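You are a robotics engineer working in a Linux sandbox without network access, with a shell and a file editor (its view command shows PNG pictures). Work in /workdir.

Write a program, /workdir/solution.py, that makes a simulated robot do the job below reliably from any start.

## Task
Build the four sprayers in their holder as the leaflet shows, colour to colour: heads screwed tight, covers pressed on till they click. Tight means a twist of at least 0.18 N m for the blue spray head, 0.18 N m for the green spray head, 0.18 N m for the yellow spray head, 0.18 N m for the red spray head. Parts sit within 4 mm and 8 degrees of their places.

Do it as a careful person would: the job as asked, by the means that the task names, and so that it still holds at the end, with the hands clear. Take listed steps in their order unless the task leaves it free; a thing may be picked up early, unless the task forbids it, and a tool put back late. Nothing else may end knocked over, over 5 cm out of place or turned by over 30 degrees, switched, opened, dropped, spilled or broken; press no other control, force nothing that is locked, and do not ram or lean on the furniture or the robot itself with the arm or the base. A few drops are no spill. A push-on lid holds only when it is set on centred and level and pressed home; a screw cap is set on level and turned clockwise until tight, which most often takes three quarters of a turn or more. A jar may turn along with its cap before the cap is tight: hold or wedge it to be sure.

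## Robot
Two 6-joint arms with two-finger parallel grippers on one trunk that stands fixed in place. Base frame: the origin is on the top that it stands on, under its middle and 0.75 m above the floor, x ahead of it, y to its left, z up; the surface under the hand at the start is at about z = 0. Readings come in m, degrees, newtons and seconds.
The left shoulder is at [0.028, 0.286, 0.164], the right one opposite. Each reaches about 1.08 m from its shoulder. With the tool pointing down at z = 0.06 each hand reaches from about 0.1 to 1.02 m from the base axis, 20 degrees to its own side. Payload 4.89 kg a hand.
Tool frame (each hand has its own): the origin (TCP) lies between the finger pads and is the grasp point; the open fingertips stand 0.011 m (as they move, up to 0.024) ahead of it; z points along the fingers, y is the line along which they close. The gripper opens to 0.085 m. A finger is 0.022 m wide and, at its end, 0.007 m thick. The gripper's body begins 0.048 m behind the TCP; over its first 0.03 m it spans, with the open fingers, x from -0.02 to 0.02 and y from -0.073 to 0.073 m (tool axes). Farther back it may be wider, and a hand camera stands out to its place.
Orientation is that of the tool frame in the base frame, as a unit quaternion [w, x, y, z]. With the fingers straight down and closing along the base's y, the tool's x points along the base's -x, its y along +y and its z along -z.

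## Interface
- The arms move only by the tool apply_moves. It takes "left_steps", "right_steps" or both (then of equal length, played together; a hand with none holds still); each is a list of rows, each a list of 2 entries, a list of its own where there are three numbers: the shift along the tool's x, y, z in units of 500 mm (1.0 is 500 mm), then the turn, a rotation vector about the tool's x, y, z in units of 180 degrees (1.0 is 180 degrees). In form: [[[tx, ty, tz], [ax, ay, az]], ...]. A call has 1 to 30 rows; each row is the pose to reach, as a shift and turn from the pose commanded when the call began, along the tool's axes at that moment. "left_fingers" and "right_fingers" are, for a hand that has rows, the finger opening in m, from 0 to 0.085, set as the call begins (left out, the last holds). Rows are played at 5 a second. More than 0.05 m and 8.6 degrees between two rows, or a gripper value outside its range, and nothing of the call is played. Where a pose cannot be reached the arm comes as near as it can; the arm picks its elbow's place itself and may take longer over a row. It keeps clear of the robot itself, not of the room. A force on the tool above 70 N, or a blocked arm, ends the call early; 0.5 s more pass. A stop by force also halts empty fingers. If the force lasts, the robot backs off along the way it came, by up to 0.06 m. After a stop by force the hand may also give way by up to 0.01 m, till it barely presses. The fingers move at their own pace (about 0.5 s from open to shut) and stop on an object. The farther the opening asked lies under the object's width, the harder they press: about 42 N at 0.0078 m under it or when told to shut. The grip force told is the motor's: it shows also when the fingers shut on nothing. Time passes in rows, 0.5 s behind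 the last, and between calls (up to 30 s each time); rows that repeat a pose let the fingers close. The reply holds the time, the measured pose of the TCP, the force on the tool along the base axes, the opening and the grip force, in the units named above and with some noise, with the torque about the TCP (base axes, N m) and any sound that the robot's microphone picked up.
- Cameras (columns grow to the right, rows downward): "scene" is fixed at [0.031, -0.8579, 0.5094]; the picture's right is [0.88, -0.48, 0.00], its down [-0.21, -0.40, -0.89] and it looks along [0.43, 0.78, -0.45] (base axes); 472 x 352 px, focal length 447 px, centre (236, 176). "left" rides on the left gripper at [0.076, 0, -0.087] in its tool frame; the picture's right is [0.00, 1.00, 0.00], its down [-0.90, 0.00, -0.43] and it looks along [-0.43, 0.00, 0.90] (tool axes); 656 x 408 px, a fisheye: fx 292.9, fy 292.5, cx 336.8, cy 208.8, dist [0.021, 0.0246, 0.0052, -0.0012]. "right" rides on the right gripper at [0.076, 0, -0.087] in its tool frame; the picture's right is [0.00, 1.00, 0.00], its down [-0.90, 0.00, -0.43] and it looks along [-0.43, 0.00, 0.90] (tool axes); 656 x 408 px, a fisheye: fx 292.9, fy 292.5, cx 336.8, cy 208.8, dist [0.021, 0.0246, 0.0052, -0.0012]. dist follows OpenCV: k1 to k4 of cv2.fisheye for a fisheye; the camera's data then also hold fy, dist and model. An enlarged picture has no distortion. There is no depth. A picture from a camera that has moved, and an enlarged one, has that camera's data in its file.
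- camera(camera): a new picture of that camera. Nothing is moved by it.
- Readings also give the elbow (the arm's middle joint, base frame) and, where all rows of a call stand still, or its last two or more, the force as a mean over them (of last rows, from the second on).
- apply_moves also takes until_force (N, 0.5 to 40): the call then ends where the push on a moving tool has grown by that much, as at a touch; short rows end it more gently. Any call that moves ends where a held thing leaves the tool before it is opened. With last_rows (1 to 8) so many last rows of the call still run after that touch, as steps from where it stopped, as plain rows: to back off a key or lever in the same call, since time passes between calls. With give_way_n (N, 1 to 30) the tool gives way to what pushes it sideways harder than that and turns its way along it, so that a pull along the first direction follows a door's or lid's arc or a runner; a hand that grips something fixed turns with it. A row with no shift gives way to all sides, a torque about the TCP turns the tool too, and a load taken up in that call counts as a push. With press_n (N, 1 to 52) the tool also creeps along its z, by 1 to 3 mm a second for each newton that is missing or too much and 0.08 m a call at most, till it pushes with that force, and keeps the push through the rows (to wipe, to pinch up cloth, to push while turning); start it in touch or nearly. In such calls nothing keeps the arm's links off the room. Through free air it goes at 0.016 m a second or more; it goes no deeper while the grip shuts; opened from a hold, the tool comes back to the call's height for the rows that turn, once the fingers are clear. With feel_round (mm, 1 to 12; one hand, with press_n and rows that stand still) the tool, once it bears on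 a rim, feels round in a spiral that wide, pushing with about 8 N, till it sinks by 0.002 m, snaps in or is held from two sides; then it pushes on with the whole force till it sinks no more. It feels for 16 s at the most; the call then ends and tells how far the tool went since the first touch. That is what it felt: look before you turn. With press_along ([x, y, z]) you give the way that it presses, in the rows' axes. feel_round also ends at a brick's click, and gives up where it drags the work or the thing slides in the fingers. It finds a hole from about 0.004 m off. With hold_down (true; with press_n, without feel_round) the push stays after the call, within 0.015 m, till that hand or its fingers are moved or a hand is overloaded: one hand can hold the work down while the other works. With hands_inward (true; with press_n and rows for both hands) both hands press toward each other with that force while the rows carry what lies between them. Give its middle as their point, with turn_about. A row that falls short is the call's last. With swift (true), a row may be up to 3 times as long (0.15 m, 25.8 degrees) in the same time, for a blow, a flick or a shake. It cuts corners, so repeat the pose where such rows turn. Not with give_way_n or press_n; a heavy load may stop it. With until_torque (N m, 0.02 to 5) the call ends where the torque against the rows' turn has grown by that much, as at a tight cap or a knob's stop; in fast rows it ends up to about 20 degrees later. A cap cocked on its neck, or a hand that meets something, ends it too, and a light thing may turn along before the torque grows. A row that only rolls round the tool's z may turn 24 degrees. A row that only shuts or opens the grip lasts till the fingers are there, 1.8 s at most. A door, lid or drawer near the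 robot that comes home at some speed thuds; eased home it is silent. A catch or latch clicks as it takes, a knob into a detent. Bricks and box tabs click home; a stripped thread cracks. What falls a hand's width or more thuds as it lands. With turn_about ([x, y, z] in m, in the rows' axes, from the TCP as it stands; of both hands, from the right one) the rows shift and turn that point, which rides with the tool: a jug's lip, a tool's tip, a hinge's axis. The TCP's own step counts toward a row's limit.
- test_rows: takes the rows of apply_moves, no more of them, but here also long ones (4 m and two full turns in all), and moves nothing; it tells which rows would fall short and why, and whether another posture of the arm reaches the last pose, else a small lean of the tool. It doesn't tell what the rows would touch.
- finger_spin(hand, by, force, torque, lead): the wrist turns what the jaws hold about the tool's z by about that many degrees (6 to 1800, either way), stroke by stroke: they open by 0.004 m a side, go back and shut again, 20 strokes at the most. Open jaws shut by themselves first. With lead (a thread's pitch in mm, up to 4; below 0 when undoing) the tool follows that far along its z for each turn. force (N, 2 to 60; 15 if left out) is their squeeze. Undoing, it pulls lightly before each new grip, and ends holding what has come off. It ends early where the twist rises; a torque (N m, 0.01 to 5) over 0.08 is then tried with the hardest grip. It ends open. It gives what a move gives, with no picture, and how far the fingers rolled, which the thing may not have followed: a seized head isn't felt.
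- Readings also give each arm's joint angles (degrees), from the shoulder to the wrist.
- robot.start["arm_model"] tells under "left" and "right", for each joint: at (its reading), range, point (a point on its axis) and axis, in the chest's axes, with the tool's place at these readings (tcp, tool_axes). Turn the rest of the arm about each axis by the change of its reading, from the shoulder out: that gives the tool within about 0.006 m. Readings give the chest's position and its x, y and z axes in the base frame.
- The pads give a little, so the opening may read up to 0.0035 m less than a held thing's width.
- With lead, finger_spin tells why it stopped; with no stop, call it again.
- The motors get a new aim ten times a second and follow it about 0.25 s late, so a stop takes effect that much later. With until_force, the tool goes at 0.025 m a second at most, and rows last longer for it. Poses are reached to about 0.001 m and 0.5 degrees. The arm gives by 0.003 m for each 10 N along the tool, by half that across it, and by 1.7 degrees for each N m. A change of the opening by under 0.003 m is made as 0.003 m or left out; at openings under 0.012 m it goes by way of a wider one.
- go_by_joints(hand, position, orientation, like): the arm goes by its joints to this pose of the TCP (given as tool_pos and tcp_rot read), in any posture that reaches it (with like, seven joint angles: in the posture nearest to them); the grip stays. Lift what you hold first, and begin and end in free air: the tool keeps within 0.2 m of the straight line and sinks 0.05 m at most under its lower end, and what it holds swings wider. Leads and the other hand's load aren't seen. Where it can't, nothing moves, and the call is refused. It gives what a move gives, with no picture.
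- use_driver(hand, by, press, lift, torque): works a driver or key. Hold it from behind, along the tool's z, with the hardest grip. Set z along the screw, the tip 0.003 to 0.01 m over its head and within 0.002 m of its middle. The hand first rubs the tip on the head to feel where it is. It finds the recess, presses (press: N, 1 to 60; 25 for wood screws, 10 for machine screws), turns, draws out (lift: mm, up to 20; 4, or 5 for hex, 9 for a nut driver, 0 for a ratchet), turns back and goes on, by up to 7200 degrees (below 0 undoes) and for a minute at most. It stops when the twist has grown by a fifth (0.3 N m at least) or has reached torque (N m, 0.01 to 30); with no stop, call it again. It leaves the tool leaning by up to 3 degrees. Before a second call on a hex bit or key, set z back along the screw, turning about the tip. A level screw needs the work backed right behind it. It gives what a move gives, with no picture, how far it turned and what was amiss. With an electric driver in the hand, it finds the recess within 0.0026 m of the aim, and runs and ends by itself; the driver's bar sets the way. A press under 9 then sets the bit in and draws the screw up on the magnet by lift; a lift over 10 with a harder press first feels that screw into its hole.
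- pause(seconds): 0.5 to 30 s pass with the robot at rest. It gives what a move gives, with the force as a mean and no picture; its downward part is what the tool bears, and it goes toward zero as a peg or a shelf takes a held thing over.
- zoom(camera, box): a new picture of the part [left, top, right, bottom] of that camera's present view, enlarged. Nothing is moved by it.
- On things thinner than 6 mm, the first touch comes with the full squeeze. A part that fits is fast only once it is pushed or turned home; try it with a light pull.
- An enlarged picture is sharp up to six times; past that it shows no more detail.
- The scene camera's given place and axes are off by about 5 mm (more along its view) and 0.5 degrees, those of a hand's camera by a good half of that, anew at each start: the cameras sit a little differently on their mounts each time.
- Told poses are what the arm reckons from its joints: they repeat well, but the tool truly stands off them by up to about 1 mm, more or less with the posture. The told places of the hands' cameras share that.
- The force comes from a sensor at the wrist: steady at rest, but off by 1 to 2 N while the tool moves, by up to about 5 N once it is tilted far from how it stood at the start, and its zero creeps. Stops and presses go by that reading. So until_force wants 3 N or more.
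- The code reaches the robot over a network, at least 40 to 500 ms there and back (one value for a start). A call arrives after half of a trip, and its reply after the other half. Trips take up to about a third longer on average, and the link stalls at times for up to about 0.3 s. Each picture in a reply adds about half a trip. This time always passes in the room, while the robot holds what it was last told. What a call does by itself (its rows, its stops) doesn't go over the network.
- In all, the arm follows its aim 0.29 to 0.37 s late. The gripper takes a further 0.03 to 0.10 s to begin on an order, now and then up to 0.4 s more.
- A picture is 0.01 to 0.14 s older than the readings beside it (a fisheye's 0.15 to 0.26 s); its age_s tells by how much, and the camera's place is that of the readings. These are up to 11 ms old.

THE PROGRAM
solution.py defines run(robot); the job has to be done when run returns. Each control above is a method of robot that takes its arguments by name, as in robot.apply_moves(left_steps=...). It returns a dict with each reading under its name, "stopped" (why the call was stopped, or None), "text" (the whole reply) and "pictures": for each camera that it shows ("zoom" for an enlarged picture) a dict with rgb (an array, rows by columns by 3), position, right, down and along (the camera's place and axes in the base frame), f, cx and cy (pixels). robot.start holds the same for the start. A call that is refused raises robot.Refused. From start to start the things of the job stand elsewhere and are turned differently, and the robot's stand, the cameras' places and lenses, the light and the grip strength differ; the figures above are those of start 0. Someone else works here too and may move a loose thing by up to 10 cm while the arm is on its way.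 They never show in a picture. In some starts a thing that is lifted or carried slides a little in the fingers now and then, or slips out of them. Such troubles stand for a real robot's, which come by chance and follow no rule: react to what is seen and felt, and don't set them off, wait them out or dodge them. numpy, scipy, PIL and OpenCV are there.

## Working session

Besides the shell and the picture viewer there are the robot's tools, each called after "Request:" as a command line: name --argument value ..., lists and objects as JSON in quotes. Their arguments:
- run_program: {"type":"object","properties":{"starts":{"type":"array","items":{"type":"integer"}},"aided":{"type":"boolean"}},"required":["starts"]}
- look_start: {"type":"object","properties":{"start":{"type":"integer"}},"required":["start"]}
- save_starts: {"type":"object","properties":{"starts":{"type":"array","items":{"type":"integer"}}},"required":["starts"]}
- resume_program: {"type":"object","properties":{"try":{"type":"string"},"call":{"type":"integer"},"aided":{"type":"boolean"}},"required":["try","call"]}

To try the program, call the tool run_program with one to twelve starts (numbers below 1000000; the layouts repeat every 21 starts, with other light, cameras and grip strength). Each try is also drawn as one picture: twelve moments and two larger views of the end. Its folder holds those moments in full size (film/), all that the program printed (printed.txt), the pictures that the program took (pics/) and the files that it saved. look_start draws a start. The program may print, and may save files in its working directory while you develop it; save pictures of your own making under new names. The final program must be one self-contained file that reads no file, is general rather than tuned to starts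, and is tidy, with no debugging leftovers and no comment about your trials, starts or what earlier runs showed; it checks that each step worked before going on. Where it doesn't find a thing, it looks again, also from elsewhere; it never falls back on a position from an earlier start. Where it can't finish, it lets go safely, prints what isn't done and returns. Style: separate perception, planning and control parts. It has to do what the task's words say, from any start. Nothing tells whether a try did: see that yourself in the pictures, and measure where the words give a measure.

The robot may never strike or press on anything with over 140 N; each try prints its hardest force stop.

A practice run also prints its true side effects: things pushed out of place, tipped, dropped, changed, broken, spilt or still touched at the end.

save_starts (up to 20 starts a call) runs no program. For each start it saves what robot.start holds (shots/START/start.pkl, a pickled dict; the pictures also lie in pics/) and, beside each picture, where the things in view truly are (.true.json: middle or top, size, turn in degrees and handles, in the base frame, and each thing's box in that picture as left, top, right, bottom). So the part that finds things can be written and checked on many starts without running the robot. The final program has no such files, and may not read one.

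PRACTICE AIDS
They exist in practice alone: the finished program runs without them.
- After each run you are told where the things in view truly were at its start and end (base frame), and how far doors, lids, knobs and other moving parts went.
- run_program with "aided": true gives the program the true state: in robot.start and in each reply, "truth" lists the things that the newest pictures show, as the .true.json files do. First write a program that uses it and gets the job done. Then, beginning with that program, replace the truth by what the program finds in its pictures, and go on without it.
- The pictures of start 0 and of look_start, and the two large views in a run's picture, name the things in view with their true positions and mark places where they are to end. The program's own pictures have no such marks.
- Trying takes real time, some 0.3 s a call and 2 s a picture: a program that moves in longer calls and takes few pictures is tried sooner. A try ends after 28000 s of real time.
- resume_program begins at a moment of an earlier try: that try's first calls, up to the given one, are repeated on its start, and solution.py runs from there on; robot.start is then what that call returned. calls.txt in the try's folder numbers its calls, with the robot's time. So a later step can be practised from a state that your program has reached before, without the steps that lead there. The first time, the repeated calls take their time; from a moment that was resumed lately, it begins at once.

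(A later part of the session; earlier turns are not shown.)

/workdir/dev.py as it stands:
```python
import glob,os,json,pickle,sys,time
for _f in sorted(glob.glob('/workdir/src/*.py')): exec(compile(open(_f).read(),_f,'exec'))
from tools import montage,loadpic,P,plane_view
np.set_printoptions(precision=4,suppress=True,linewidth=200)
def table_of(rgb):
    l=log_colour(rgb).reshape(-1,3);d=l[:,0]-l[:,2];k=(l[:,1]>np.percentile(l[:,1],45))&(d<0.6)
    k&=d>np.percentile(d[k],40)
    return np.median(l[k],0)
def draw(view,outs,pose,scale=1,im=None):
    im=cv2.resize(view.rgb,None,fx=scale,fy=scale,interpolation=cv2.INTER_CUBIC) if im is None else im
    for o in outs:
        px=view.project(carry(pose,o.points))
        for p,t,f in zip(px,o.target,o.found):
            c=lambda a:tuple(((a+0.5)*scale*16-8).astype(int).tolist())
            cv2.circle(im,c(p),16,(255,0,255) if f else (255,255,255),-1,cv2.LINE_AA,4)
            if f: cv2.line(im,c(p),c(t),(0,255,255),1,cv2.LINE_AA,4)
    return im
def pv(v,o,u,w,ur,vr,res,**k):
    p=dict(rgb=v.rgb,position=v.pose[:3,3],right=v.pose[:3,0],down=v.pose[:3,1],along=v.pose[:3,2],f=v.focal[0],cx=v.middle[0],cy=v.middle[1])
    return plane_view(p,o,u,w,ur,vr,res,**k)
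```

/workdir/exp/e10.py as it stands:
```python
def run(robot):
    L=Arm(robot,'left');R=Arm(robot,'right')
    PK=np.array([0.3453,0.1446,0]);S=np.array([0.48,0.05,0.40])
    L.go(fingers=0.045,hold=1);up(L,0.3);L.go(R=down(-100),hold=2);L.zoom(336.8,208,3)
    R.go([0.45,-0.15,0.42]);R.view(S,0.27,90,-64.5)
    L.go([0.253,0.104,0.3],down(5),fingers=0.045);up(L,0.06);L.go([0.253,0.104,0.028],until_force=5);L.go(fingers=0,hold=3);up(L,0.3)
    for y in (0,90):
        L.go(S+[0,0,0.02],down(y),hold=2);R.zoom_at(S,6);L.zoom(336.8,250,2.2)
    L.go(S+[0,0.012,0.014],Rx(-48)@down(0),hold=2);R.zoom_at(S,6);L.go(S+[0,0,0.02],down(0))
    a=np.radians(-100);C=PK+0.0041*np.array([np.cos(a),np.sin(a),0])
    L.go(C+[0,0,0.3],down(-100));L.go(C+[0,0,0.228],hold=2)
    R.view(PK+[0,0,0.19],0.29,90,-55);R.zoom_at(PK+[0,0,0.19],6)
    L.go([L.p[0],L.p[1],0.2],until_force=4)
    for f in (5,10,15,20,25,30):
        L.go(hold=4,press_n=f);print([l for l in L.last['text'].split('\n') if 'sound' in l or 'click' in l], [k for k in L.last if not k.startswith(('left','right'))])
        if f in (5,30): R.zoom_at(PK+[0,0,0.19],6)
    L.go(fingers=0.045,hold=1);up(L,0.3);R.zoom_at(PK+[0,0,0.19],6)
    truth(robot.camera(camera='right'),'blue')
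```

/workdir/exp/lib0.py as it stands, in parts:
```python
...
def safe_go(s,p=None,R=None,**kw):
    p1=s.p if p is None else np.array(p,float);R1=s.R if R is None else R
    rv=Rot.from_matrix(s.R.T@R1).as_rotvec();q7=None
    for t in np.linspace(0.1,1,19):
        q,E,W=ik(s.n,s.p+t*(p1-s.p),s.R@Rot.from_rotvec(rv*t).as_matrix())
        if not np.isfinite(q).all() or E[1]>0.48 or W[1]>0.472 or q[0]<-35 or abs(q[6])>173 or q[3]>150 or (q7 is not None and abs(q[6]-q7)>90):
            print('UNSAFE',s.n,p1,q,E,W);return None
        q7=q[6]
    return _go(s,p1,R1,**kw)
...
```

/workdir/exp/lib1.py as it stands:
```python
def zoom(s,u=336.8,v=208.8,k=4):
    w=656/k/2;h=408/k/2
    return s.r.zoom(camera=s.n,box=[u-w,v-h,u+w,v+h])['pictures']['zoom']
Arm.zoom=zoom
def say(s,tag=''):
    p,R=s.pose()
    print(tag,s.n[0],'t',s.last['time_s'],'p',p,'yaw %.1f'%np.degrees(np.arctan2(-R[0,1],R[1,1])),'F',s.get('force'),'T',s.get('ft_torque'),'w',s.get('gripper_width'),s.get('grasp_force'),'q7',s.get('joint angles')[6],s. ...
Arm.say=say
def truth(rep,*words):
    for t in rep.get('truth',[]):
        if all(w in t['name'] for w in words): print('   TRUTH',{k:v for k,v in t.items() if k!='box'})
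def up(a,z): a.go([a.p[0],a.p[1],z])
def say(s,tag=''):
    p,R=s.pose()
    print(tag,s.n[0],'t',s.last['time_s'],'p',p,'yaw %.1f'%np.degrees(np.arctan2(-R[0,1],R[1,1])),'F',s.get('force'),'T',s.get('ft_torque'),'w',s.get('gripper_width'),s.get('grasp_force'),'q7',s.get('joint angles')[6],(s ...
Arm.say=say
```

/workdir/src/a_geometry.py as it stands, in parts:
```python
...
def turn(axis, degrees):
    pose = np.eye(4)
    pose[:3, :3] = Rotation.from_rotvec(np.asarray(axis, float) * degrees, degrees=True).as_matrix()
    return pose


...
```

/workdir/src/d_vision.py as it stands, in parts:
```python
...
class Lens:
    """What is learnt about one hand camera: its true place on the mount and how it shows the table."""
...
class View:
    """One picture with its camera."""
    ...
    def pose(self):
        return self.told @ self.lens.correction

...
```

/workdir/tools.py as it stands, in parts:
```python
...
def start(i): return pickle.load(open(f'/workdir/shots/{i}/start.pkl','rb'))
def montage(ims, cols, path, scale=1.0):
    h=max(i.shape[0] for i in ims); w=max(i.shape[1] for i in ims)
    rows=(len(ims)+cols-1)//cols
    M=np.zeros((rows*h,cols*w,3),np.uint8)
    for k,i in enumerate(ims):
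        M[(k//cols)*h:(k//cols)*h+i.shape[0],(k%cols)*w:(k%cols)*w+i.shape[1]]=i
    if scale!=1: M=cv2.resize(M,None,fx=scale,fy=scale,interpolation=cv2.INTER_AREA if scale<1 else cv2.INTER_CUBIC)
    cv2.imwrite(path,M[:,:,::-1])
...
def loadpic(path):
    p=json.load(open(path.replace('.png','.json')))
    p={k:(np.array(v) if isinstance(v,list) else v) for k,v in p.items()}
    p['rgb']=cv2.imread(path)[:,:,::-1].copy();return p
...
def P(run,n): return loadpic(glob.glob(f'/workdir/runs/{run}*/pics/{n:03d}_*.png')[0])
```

```bash
cd /workdir; cat runs/016_start18/printed.txt | cut -c1-230 | head -19; python3 -c "
from tools import *
fs=sorted(glob.glob('runs/016_start18/pics/*zoom.png'))[-10:]
ims=[]
for f in fs:
    i=loadpic(f)['rgb'][::-1,::-1].copy();cv2.putText(i,f[5:9]+f[-13:],(5,30),0,1,(255,0,255),2);ims.append(i)
montage(ims,4,'tmp/a.png',0.7)"
```

```text
 l t 224.2 p [0.3449 0.1442 0.1878] yaw -102.1 F [0.2 0.  0.2] T [0.   0.03 0.  ] w 0.0453 0.0 q7 -77.9  
 l t 225.7 p [0.3447 0.1443 0.2995] yaw -103.2 F [0.3 0.3 0.5] T [-0.06  0.04 -0.01] w 0.0453 0.1 q7 -79.1  
 l t 227.2 p [0.3447 0.1443 0.2994] yaw -101.1 F [0.6 0.2 0.2] T [-0.04  0.1  -0.01] w 0.0453 0.0 q7 -76.9  
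 r t 228.8 p [ 0.4501 -0.1501  0.4202] yaw 89.4 F [ 1.4  0.9 -0.3] T [0.03 0.09 0.15] w 0.0403 0.0 q7 -116.0  
 r t 230.1 p [ 0.4798 -0.1091  0.4317] yaw 90.2 F [ 0.9  0.8 -0.4] T [0.03 0.04 0.08] w 0.0403 0.1 q7 -103.2  
UNSAFE left [0.253 0.104 0.3  ] [ 29.7943 -18.3424   0.     112.0586  93.7161  90.     -22.9557] [-0.0595  0.4804  0.5674] [0.2799 0.286  0.542 ]
 l t 232.0 p [0.3467 0.1435 0.143 ] yaw -101.1 F [0.1 1.  4.7] T [-0.06  0.08  0.05] w 0.0453 0.0 q7 -76.9 stopped in row 6 (left hand): the force on the tool passed its limit at 70 N (the readings are from after the  ['stops so f
 l t 233.2 p [0.3464 0.1437 0.143 ] yaw -101.1 F [0.1 0.4 3.5] T [-0.02  0.03  0.  ] w 0.0453 0.1 q7 -76.9 stopped in row 1 (left hand): the force on the tool changed by as much as was asked; the commanded pose now li ['stops so f
 l t 235.2 p [0.3468 0.1435 0.143 ] yaw -101.1 F [-0.7  0.7  3.8] T [-0.01  0.1   0.03] w 0.04 39.0 q7 -76.9  ['stops so far: 1, the hardest at 70 N']
 l t 236.8 p [0.3469 0.1434 0.2994] yaw -101.1 F [ 0.8  0.2 -0.6] T [-0.03  0.13  0.  ] w 0.04 37.8 q7 -76.9  ['stops so far: 1, the hardest at 70 N']
 l t 240.8 p [0.4809 0.0501 0.4192] yaw -0.0 F [0.4 0.  0. ] T [ 0.01  0.07 -0.01] w 0.04 38.7 q7 27.4  ['stops so far: 1, the hardest at 70 N']
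 l t 245.3 p [0.4809 0.05   0.4191] yaw 89.8 F [ 0.5  0.2 -0.3] T [-0.03  0.09  0.  ] w 0.04 38.4 q7 117.3  ['stops so far: 1, the hardest at 70 N']
 l t 249.9 p [0.4809 0.0616 0.4131] yaw -0.0 F [1.6 0.4 0.8] T [ 0.1   0.12 -0.14] w 0.04 39.0 q7 8.7  ['stops so far: 1, the hardest at 70 N']
 l t 252.5 p [0.4808 0.0496 0.4201] yaw 0.1 F [ 0.8  0.1 -0.2] T [-0.01  0.14 -0.01] w 0.04 38.4 q7 27.7  ['stops so far: 1, the hardest at 70 N']
 l t 256.0 p [0.3453 0.1407 0.2997] yaw -100.0 F [0.9 0.2 0. ] T [-0.03  0.15  0.  ] w 0.04 38.7 q7 -75.2  ['stops so far: 1, the hardest at 70 N']
 l t 257.7 p [0.3454 0.1405 0.2281] yaw -100.0 F [ 0.4  0.  -0.3] T [0.   0.07 0.  ] w 0.04 38.5 q7 -75.2  ['stops so far: 1, the hardest at 70 N']
 r t 259.8 p [ 0.3448 -0.0273  0.2504] yaw 90.1 F [ 1.2  0.5 -0.5] T [0.05 0.1  0.12] w 0.0403 0.1 q7 -70.8  ['stops so far: 1, the hardest at 70 N']
 l t 262.2 p [0.3456 0.1406 0.1997] yaw -100.0 F [ 0.4  0.2 -0.2] T [-0.03  0.07  0.  ] w 0.04 38.5 q7 -75.2  ['stops so far: 1, the hardest at 70 N']
 l t 264.1 p [0.3451 0.1401 0.1919] yaw -100.0 F [ 0.5  0.1 -0.3] T [-0.02  0.1   0.  ] w 0.04 38.6 q7 -75.2  ['stops so far: 1, the hardest at 70 N']
```

View /workdir/tmp/a.png

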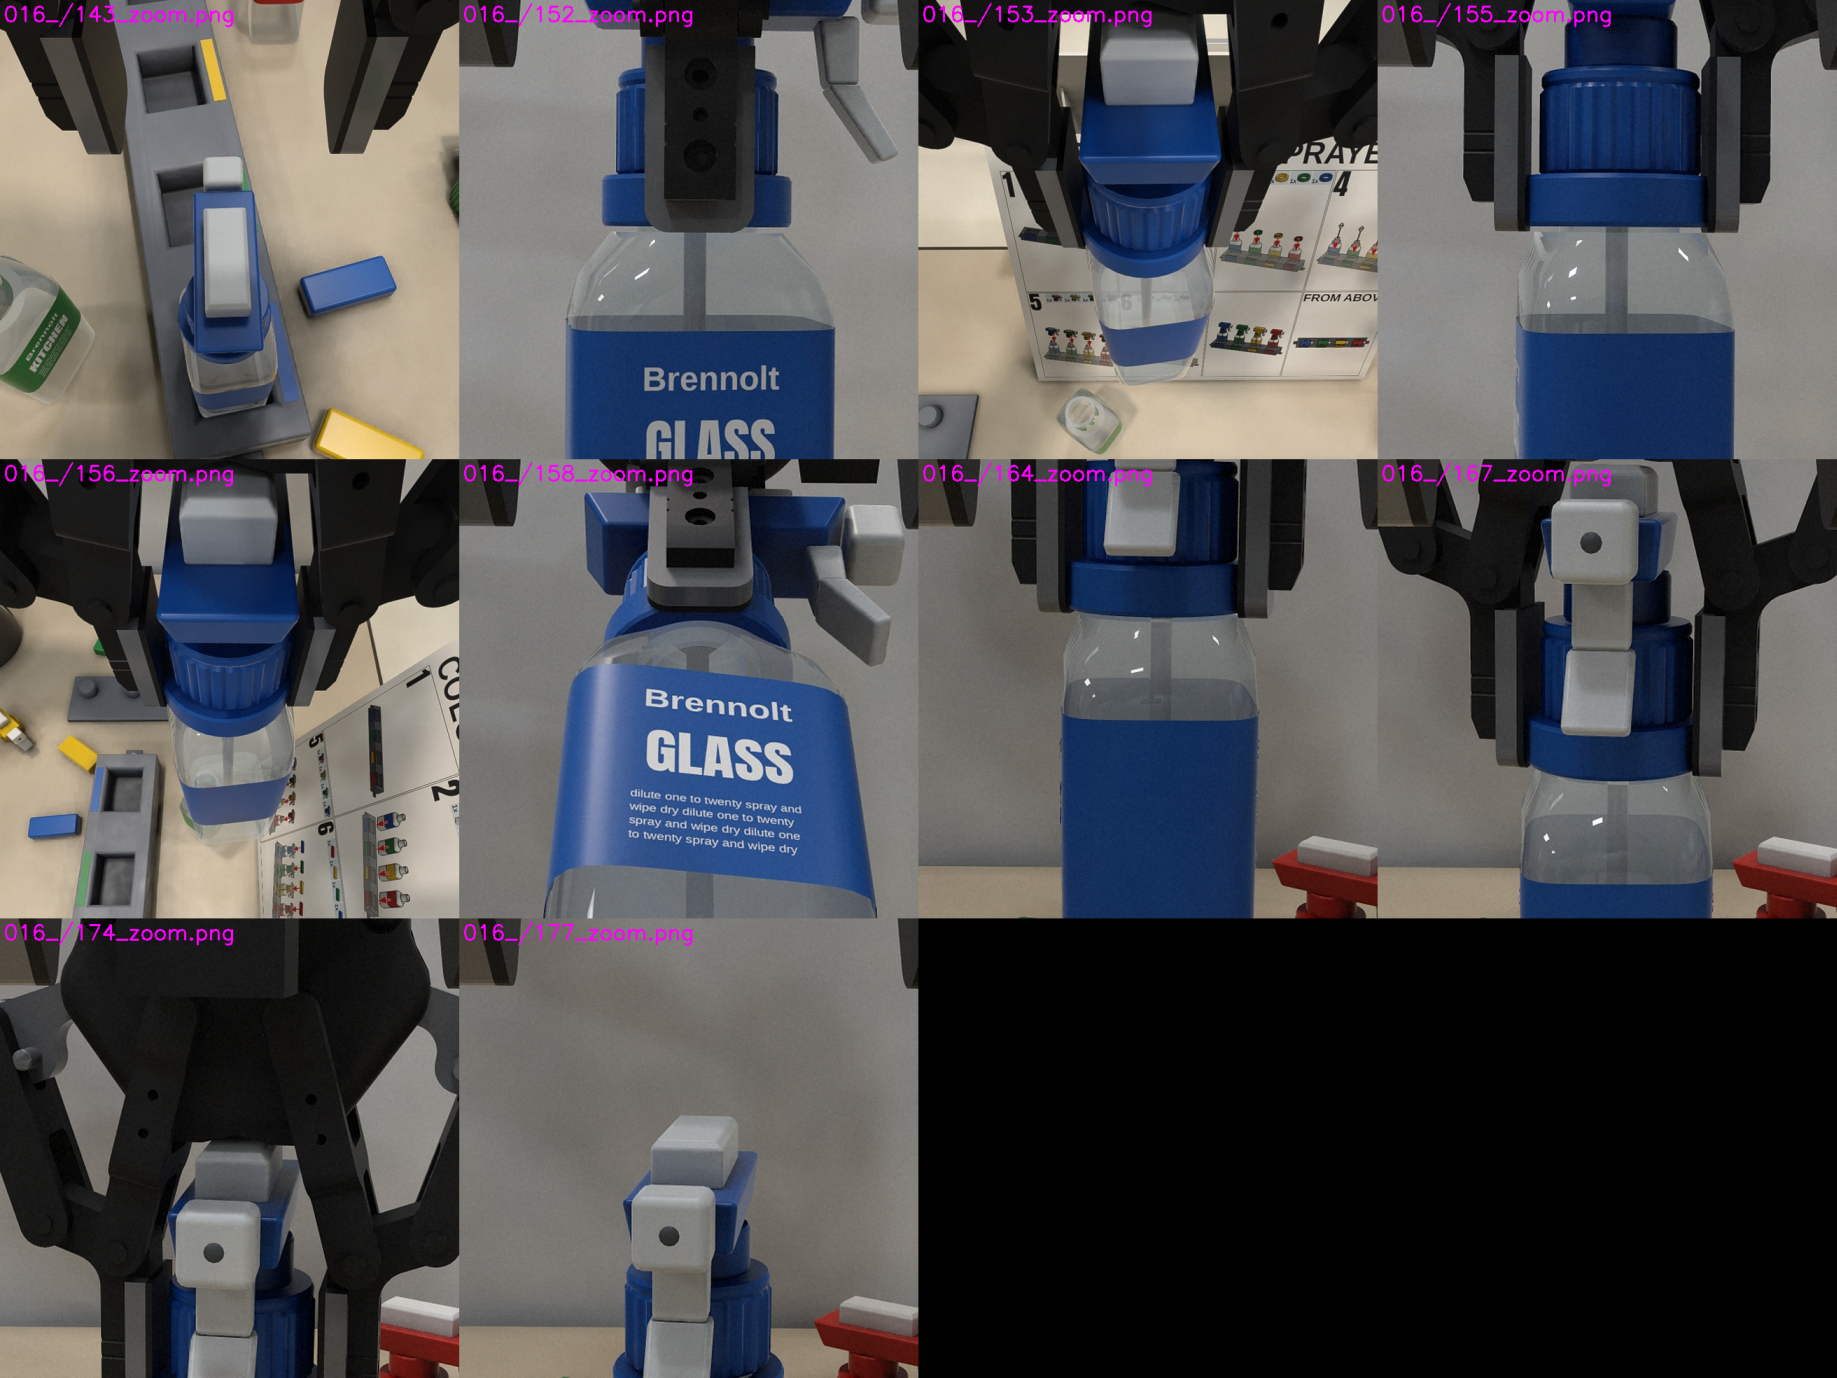

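```bash
cd /workdir; sed -i "s/print('UNSAFE',s.n,p1,q,E,W);return None/raise RuntimeError(f'UNSAFE {s.n} {p1} {q} {E} {W}')/; s/E\[1\]>0.48 or/E[1]>0.52 or/" exp/lib0.py; cat exp/lib0.py exp/lib1.py exp/e10.py > solution.py
```

```text
(no output)
```

Request:
resume_program --try "015_start18" --call 108 --aided true

```text
start 18: the program ran to its end; ended at 283 s after 37 calls; force stops 0; side effects: none; picture: runs/017_start18/film.png
truly, at the start (base frame, m): blue label bottle middle [0.418, -0.046, 0.073], turned 124.0 degrees; blue neck ring middle [0.268, 0.04, 0.006], turned -135.0 degrees; dip tube middle [0.267, -0.33, 0.083], turned -90.0 degrees; green label bottle middle [0.458, 0.11, 0.073], turned 53.0 degrees; green neck ring middle [0.165, -0.339, 0.006], turned 13.0 degrees; dip tube middle [0.335, -0.33, 0.083], turned -93.0 degrees; yellow label bottle middle [0.583, -0.37, 0.073], turned 162.0 degrees; yellow neck ring middle [0.198, -0.272, 0.006], turned -158.0 degrees; dip tube middle [0.403, -0.33, 0.083], turned -90.0 degrees; red label bottle middle [0.245, -0.151, 0.073], turned -99.0 degrees; red neck ring middle [0.151, -0.166, 0.006], turned 35.0 degrees; dip tube middle [0.472, -0.331, 0.083], turned -90.0 degrees; blue spray head middle [0.43, 0.2, 0.029], turned -157.0 degrees; blue pump cover middle [0.253, 0.104, 0.008], turned 5.0 degrees; green pump cover middle [0.283, 0.419, 0.008], turned 75.0 degrees; yellow spray head middle [0.17, 0.241, 0.029], turned -41.0 degrees
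truly, at the end (base frame, m): blue label bottle middle [0.345, 0.145, 0.079], turned 89.0 degrees; blue neck ring middle [0.346, 0.145, 0.128], turned -136.0 degrees; dip tube middle [0.267, -0.33, 0.083], turned -90.0 degrees; green label bottle middle [0.458, 0.11, 0.073], turned 53.0 degrees; green neck ring middle [0.165, -0.339, 0.006], turned 13.0 degrees; dip tube middle [0.335, -0.33, 0.083], turned -93.0 degrees; yellow label bottle middle [0.583, -0.37, 0.073], turned 162.0 degrees; yellow neck ring middle [0.198, -0.272, 0.006], turned -158.0 degrees; dip tube middle [0.346, 0.145, 0.091], turned -93.0 degrees; red label bottle middle [0.245, -0.151, 0.073], turned -99.0 degrees; red neck ring middle [0.151, -0.166, 0.006], turned 35.0 degrees; dip tube middle [0.472, -0.331, 0.083], turned -90.0 degrees; blue spray head middle [0.343, 0.134, 0.163], turned -100.0 degrees; blue pump cover middle [0.344, 0.141, 0.189], turned -101.0 degrees; green spray head middle [0.138, 0.045, 0.029], turned -99.0 degrees; green pump cover middle [0.283, 0.419, 0.008], turned 75.0 degrees
39.6 q7 -76.0  
 l t 261.8 p [0.3439 0.1404 0.2273] yaw -101.0 F [ 0.7 -0.3  0.7] T [0.04 0.11 0.01] w 0.0273 38.7 q7 -76.1  
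 r t 263.8 p [ 0.345  -0.0271  0.2507] yaw 90.0 F [ 1.1  0.9 -0.1] T [-0.02  0.09  0.11] w 0.0403 0.1 q7 -70.4  
 l t 265.9 p [0.3442 0.1403 0.2148] yaw -101.0 F [ 0.  -0.2  0.5] T [0.03 0.   0.01] w 0.0273 38.7 q7 -76.1 stopped in row 1 (left hand): the force on the tool changed by as much as was asked; the commanded pose now li 
 l t 267.8 p [0.3444 0.1405 0.2102] yaw -101.0 F [0.5 0.3 1.1] T [0.01 0.04 0.03] w 0.0273 38.7 q7 -76.1  
[] ['stopped', 'text', 'time_s', 'chest position', 'chest axes', 'truth', 'pictures']
 l t 270.1 p [0.3452 0.1408 0.2082] yaw -101.0 F [-0.8  1.9 11.3] T [0.02 0.11 0.04] w 0.0273 38.9 q7 -76.1  
[] ['stopped', 'text', 'time_s', 'chest position', 'chest axes', 'truth', 'pictures']
 l t 272.0 p [0.3452 0.1408 0.2082] yaw -101.0 F [-0.7  1.7 13.9] T [0.08 0.14 0.02] w 0.0267 38.7 q7 -76.2  
[] ['stopped', 'text', 'time_s', 'chest position', 'chest axes', 'truth', 'pictures']
 l t 273.9 p [0.3449 0.141  0.2082] yaw -101.0 F [-0.5  2.8 19.6] T [0.09 0.16 0.01] w 0.0267 38.7 q7 -76.1  ['heard: snap']
[] ['stopped', 'text', 'time_s', 'chest position', 'chest axes', 'heard', 'truth', 'pictures']
 l t 275.8 p [0.3454 0.1405 0.2082] yaw -100.9 F [-1.9  3.6 24.5] T [0.23 0.25 0.09] w 0.0267 38.8 q7 -75.9  
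[] ['stopped', 'text', 'time_s', 'chest position', 'chest axes', 'truth', 'pictures']
 l t 277.7 p [0.3452 0.1411 0.2082] yaw -100.9 F [-2.7  3.9 31.7] T [0.14 0.25 0.11] w 0.0267 39.2 q7 -76.0  
[] ['stopped', 'text', 'time_s', 'chest position', 'chest axes', 'truth', 'pictures']
 l t 280.4 p [0.3452 0.1412 0.2083] yaw -100.9 F [ 0.6 -0.2  1. ] T [0.02 0.09 0.  ] w 0.045 0.0 q7 -76.0  
 l t 281.9 p [0.3448 0.1405 0.2886] yaw -101.3 F [ 0.5 -0.2  0.3] T [ 0.02  0.09 -0.01] w 0.045 0.1 q7 -76.3  
   TRUTH {'name': 'blue label bottle', 'centre': [0.345, 0.145, 0.079], 'size': [0.056, 0.044, 0.146], 'yaw': 89.0, 'tilt': 0, 'foot_top_z': [0.006, 0.152]}
   TRUTH {'name': 'blue neck ring', 'centre': [0.346, 0.145, 0.128], 'size': [0.042, 0.04, 0.011], 'yaw': -136.0, 'tilt': 0, 'foot_top_z': [0.122, 0.133]}
   TRUTH {'name': 'blue spray head', 'centre': [0.343, 0.134, 0.163], 'size': [0.08, 0.033, 0.058], 'yaw': -100.0, 'tilt': 0, 'foot_top_z': [0.134, 0.192]}
   TRUTH {'name': 'blue pump cover', 'centre': [0.344, 0.141, 0.189], 'size': [0.062, 0.027, 0.016], 'yaw': -101.0, 'tilt': 0, 'foot_top_z': [0.181, 0.197]}
```

```bash
cd /workdir; cat runs/017_start18/printed.txt | cut -c1-230 | sed -n 6,19p; python3 -c "
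from tools import *
fs=sorted(glob.glob('runs/017_start18/pics/*zoom.png'))[-9:]
ims=[]
for f in fs:
    i=loadpic(f)['rgb'][::-1,::-1].copy();cv2.putText(i,f[5:9]+f[-13:],(5,30),0,1,(255,0,255),2);ims.append(i)
montage(ims,3,'tmp/a.png',0.7)"
```

```text
 l t 233.8 p [0.2516 0.1056 0.2997] yaw 3.9 F [0.5 0.3 0.6] T [-0.06  0.09  0.  ] w 0.0453 0.0 q7 41.1  
 l t 236.1 p [0.2518 0.1062 0.0595] yaw 3.8 F [ 0.7 -0.1  0.8] T [0.   0.12 0.01] w 0.0453 0.0 q7 41.0  
 l t 238.2 p [0.2522 0.1058 0.0271] yaw 3.9 F [0.4 0.1 0.5] T [-0.05  0.07  0.01] w 0.0453 0.1 q7 41.0  
 l t 240.1 p [0.2522 0.1058 0.0271] yaw 3.9 F [ 0.3 -0.1  0.7] T [-0.02  0.06  0.  ] w 0.0273 38.3 q7 41.0  
 l t 242.4 p [0.2517 0.1062 0.2996] yaw 3.9 F [0.3 0.2 0.6] T [-0.04  0.05 -0.02] w 0.0273 38.6 q7 41.0  
 l t 244.9 p [0.4778 0.0472 0.4194] yaw -1.0 F [ 0.  -0.3  0.3] T [ 0.03  0.02 -0.02] w 0.0273 38.9 q7 26.8  
 l t 249.3 p [0.4779 0.0471 0.4189] yaw 88.5 F [0.2 0.3 0.8] T [-0.05  0.06  0.  ] w 0.0273 38.7 q7 116.3  
 l t 253.9 p [0.4784 0.0587 0.4135] yaw -1.0 F [1.9 0.4 1.6] T [ 0.11  0.15 -0.16] w 0.0273 38.5 q7 7.9  
 l t 256.5 p [0.4782 0.0469 0.4197] yaw -1.1 F [ 0.3 -0.1  0.4] T [-0.01  0.05 -0.01] w 0.0273 38.7 q7 26.9  
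 l t 260.1 p [0.3442 0.14   0.2991] yaw -101.1 F [ 0.7 -0.2  0.5] T [0.   0.12 0.  ] w 0.0273 39.6 q7 -76.0  
 l t 261.8 p [0.3439 0.1404 0.2273] yaw -101.0 F [ 0.7 -0.3  0.7] T [0.04 0.11 0.01] w 0.0273 38.7 q7 -76.1  
 r t 263.8 p [ 0.345  -0.0271  0.2507] yaw 90.0 F [ 1.1  0.9 -0.1] T [-0.02  0.09  0.11] w 0.0403 0.1 q7 -70.4  
 l t 265.9 p [0.3442 0.1403 0.2148] yaw -101.0 F [ 0.  -0.2  0.5] T [0.03 0.   0.01] w 0.0273 38.7 q7 -76.1 stopped in row 1 (left hand): the force on the tool changed by as much as was asked; the commanded pose now li 
 l t 267.8 p [0.3444 0.1405 0.2102] yaw -101.0 F [0.5 0.3 1.1] T [0.01 0.04 0.03] w 0.0273 38.7 q7 -76.1  
```

View /workdir/tmp/a.png

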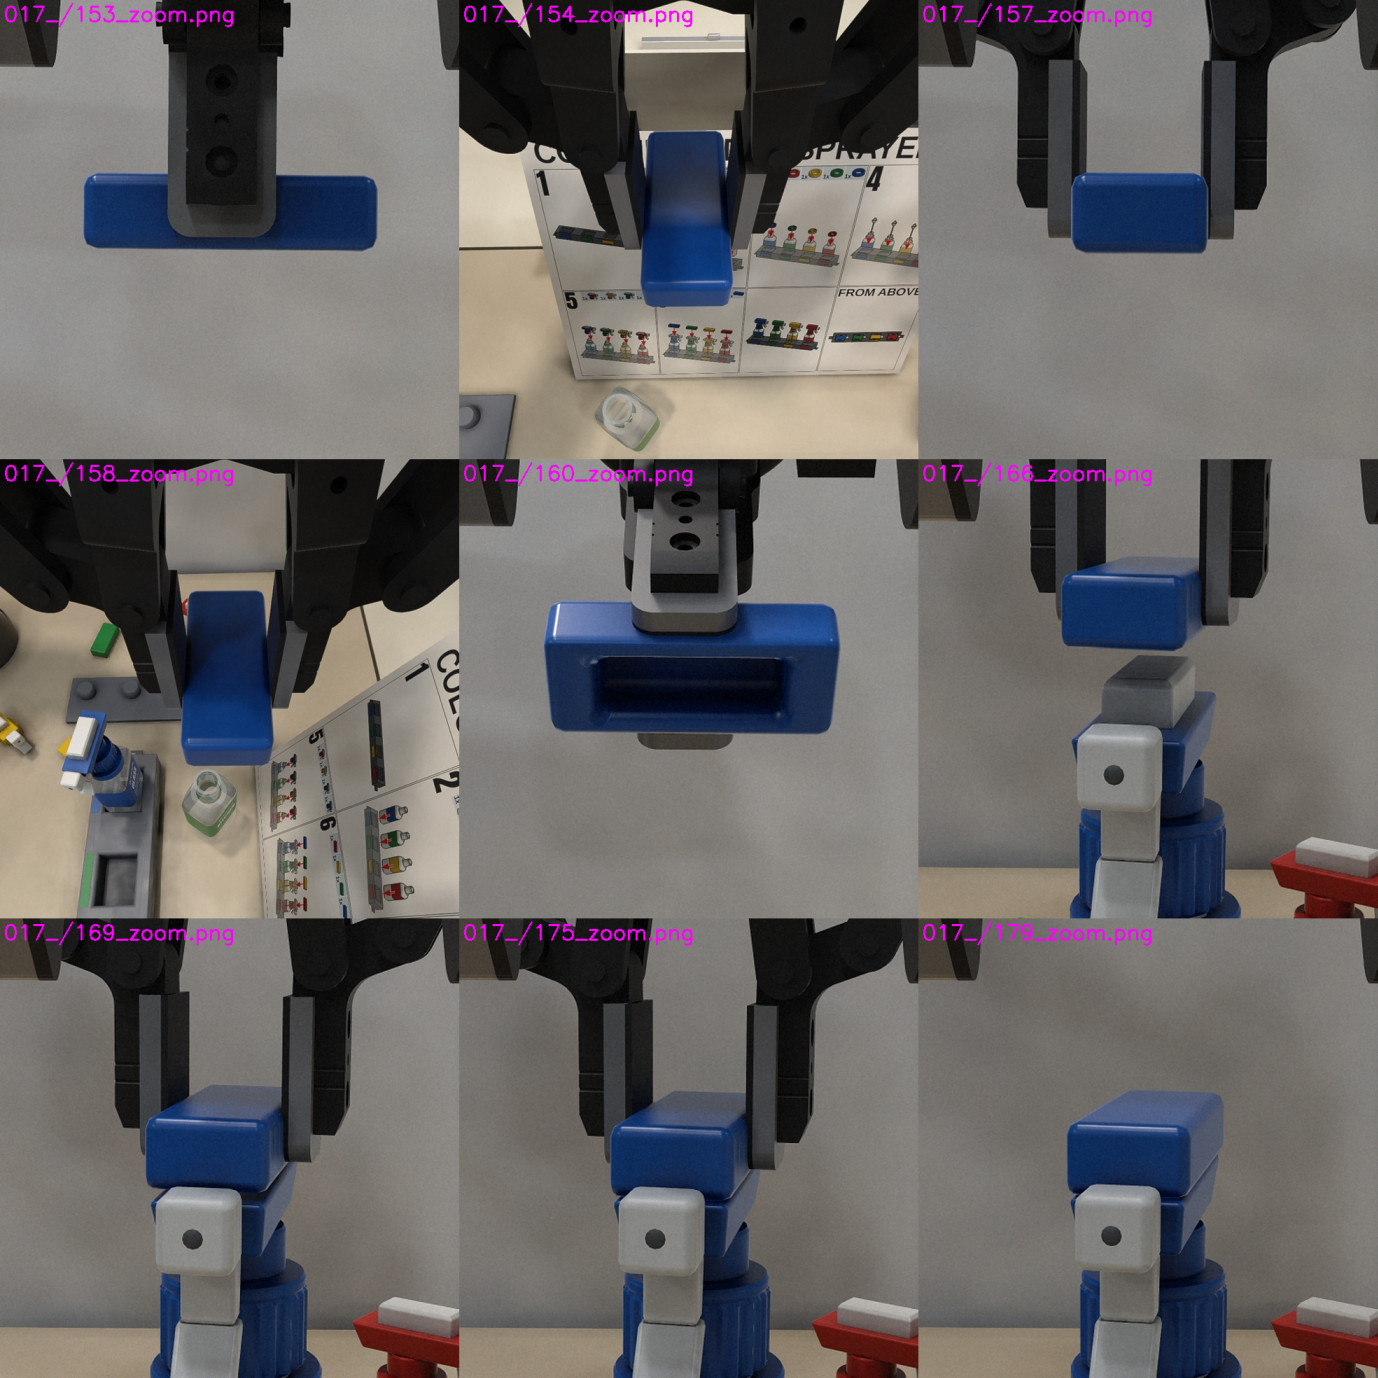

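```bash
cd /workdir; cat > t.py <<'E'
from dev import *
from tools import start
for i in range(20):
    s=start(i);print(i,np.round(s['left_tool_pos'],2),np.round(s['left_tcp_rot'],2),np.round(s['right_tool_pos'],2),np.round(s['right_tcp_rot'],2),np.round(s['left_elbow'],2),np.round(s['chest position'],3))
lens=Lens();lens.correction,T=pickle.load(open('tmp/cal18.pkl','rb'))
ims=[]
for n,o in ((153,[0.4778,0.0472,0.4194-0.0271]),(157,[0.4779,0.0471,0.4189-0.0271])):
    v=View(P('017',n),lens);print(v.pose[:3,3],v.focal)
    ims.append(pv(v,o,X,Z,(-0.04,0.04),(-0.01,0.03),0.0001,grid=0.005,lab=0.01))
v=View(P('009',102),lens);print(v.pose[:3,3]);ims.append(pv(v,[0.3457,0.1443,0.11],X,Z,(-0.04,0.04),(0,0.07),0.0001,grid=0.005,lab=0.01))
v=View(P('017',160),lens);R=turn(X,-48)[:3,:3];o=np.array([0.4784,0.0587,0.4135])+R@[0,0,-0.0271]
ims.append(pv(v,o,R@X,R@Y,(-0.04,0.04),(-0.03,0.03),0.0001,grid=0.005,lab=0.01))
montage(ims,2,'tmp/a.png')
E
python3 t.py
```

```text
0 [0.57 0.16 0.32] [0. 0. 1. 0.] [ 0.58 -0.32  0.3 ] [0. 0. 1. 0.] [0.12 0.4  0.58] [-0.     0.     0.164]
1 [0.54 0.15 0.36] [0. 0. 1. 0.] [ 0.55 -0.4   0.38] [ 0. -0.  1. -0.] [0.1  0.4  0.59] [-0.    -0.     0.164]
2 [0.52 0.21 0.35] [0. 0. 1. 0.] [ 0.51 -0.24  0.35] [0. 0. 1. 0.] [0.06 0.41 0.59] [-0.     0.     0.164]
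3 [0.63 0.09 0.3 ] [0. 0. 1. 0.] [ 0.46 -0.4   0.37] [0. 0. 1. 0.] [0.2  0.36 0.56] [-0.    -0.     0.164]
4 [0.54 0.14 0.33] [0. 0. 1. 0.] [ 0.51 -0.23  0.35] [ 0. -0.  1.  0.] [0.11 0.4  0.59] [-0.    -0.     0.164]
5 [0.54 0.17 0.31] [0. 0. 1. 0.] [ 0.57 -0.27  0.39] [0. 0. 1. 0.] [0.09 0.41 0.59] [-0.     0.     0.164]
6 [0.56 0.03 0.34] [0. 0. 1. 0.] [ 0.49 -0.48  0.31] [0. 0. 1. 0.] [0.17 0.36 0.57] [ 0.    -0.     0.164]
7 [0.5  0.26 0.32] [0. 0. 1. 0.] [ 0.54 -0.16  0.38] [0. 0. 1. 0.] [0.02 0.42 0.59] [-0.    -0.     0.164]
8 [0.57 0.26 0.37] [0. 0. 1. 0.] [ 0.56 -0.27  0.3 ] [0. 0. 1. 0.] [0.09 0.41 0.59] [0.    0.    0.164]
9 [0.57 0.2  0.33] [ 0.  0.  1. -0.] [ 0.51 -0.36  0.3 ] [0. 0. 1. 0.] [0.1  0.41 0.59] [0.    0.    0.164]
10 [0.46 0.1  0.39] [ 0.  0.  1. -0.] [ 0.49 -0.28  0.31] [0. 0. 1. 0.] [0.06 0.41 0.59] [-0.     0.     0.164]
11 [0.56 0.05 0.32] [ 0. -0.  1. -0.] [ 0.45 -0.47  0.3 ] [0. 0. 1. 0.] [0.16 0.37 0.57] [-0.     0.     0.164]
12 [0.6  0.2  0.31] [0. 0. 1. 0.] [ 0.56 -0.22  0.32] [0. 0. 1. 0.] [0.14 0.4  0.58] [-0.    -0.     0.164]
13 [0.55 0.5  0.38] [-0.  0.  1.  0.] [ 0.55 -0.08  0.37] [0. 0. 1. 0.] [0.05 0.41 0.59] [-0.    -0.     0.164]
14 [ 0.56 -0.    0.35] [0. 0. 1. 0.] [ 0.59 -0.53  0.38] [0. 0. 1. 0.] [0.19 0.34 0.56] [0.    0.    0.164]
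15 [0.54 0.15 0.3 ] [0. 0. 1. 0.] [ 0.48 -0.29  0.35] [0. 0. 1. 0.] [0.1  0.4  0.59] [-0.    -0.     0.164]
16 [0.54 0.16 0.3 ] [0. 0. 1. 0.] [ 0.65 -0.28  0.3 ] [ 0. -0.  1.  0.] [0.09 0.4  0.59] [ 0.    -0.     0.164]
17 [0.52 0.22 0.34] [0. 0. 1. 0.] [ 0.53 -0.2   0.34] [0. 0. 1. 0.] [0.05 0.42 0.59] [0.    0.    0.164]
18 [0.59 0.15 0.32] [0. 0. 1. 0.] [ 0.59 -0.39  0.34] [ 0. -0.  1. -0.] [0.14 0.39 0.58] [ 0.    -0.     0.164]
19 [0.43 0.61 0.29] [0. 0. 1. 0.] [ 0.56 -0.    0.32] [0. 0. 1. 0.] [-0.    0.35  0.58] [-0.    -0.     0.164]
[ 0.4775 -0.2152  0.3992] [1731.5 1731.5]
[ 0.4775 -0.2153  0.3992] [1731.5 1731.5]
[ 0.3431 -0.1386  0.2157]
```

View /workdir/tmp/a.png

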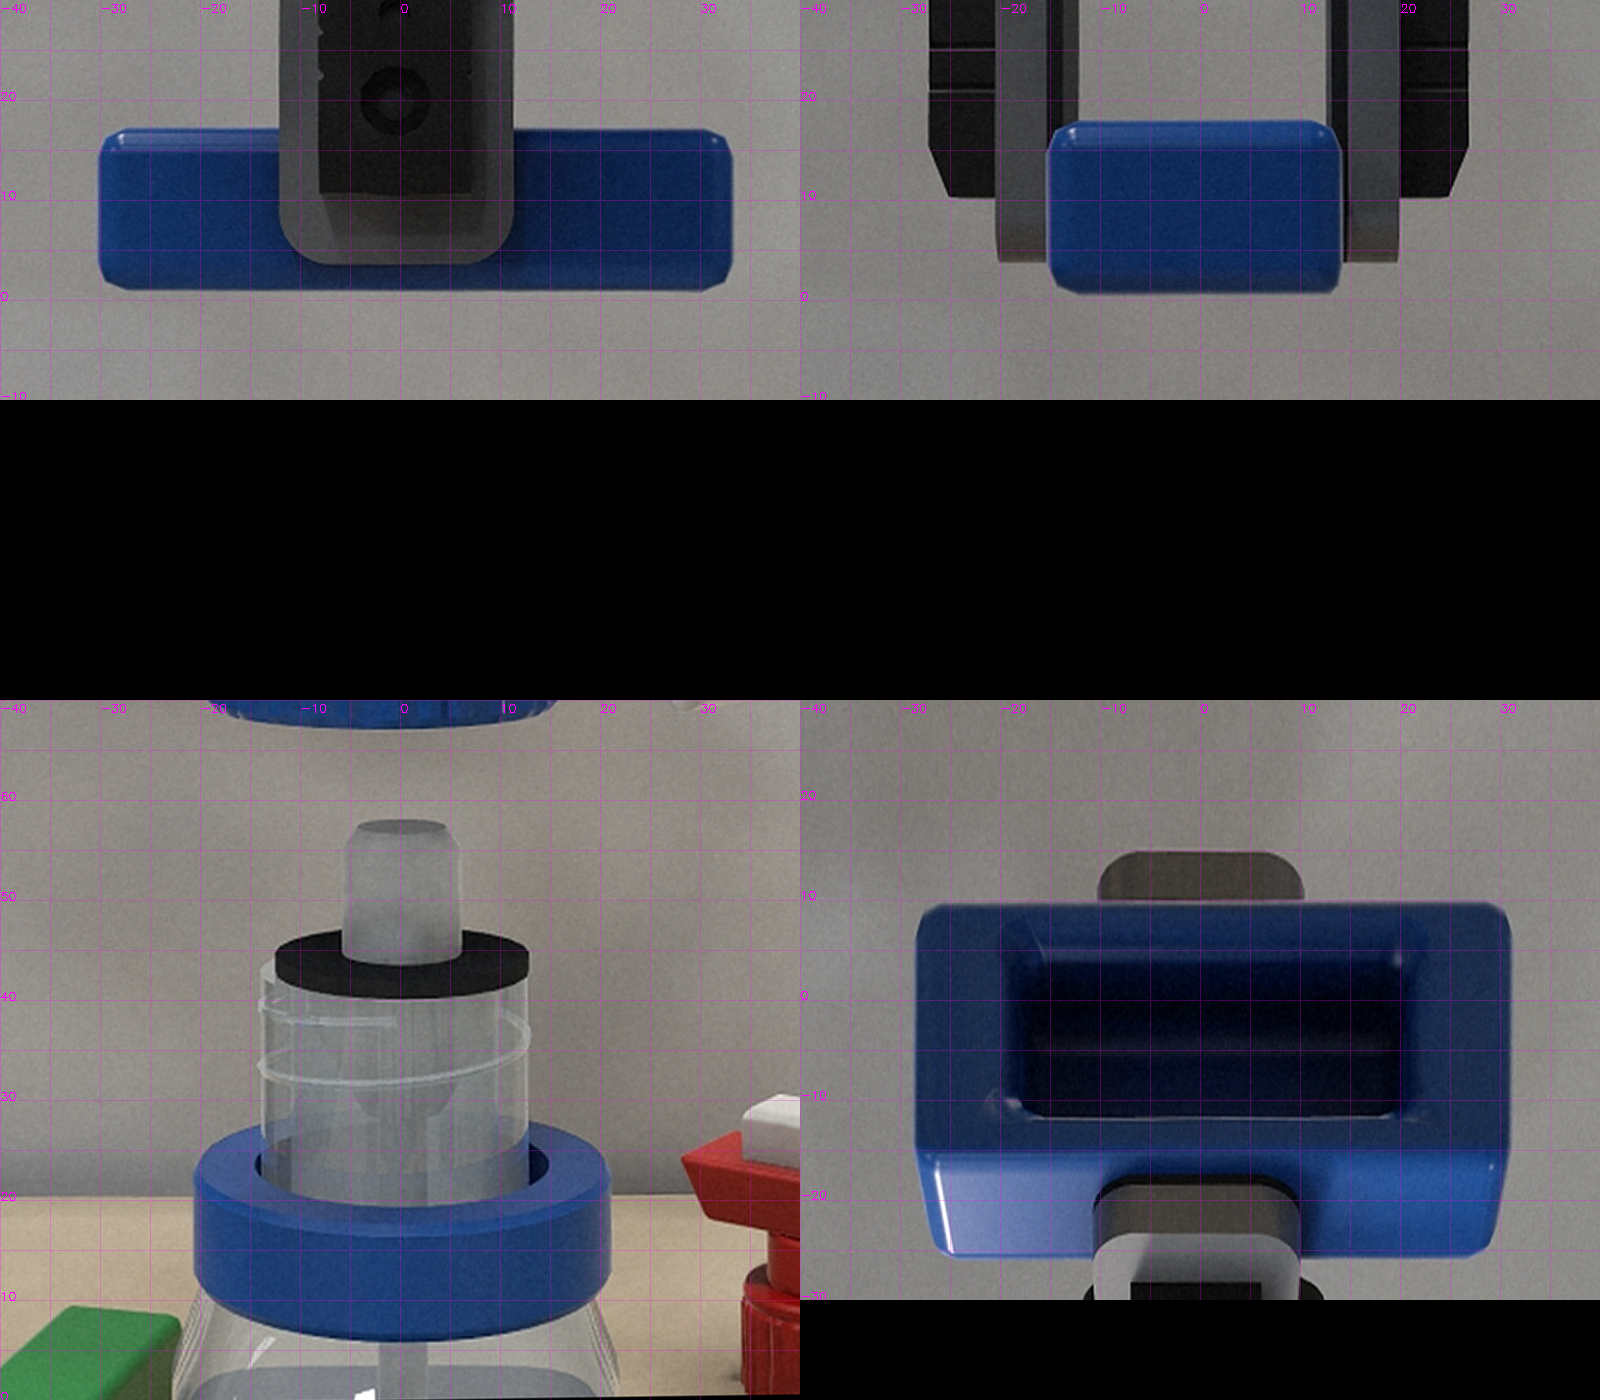

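```bash
cd /workdir; ls runs/007_start18/pics/*.png | tail -16 | xargs -n1 basename | tr '\n' ' '; python3 -c "
from tools import *
fs=sorted(glob.glob('runs/007_start18/pics/*.png'))[-14:]
ims=[]
for f in fs[:1]+fs[2:3]+fs[4:5]+fs[6:7]+fs[8:9]+fs[10:11]+fs[12:13]:
    i=loadpic(f)['rgb'].copy();cv2.putText(i,f[-13:],(5,30),0,1,(255,0,255),2);ims.append(i)
ims.append(cv2.resize(loadpic('shots/18/pics/000_scene.png')['rgb'],(656,490)))
ims.append(cv2.resize(loadpic('shots/13/pics/000_scene.png')['rgb'],(656,490)))
montage(ims,3,'tmp/a.png',0.9)"
```

```text
053_zoom.png 054_zoom.png 055_zoom.png 056_zoom.png 058_zoom.png 059_zoom.png 061_zoom.png 062_zoom.png 065_zoom.png 066_right.png 068_zoom.png 069_right.png 073_zoom.png 074_left.png 077_zoom.png 078_left.png 
```

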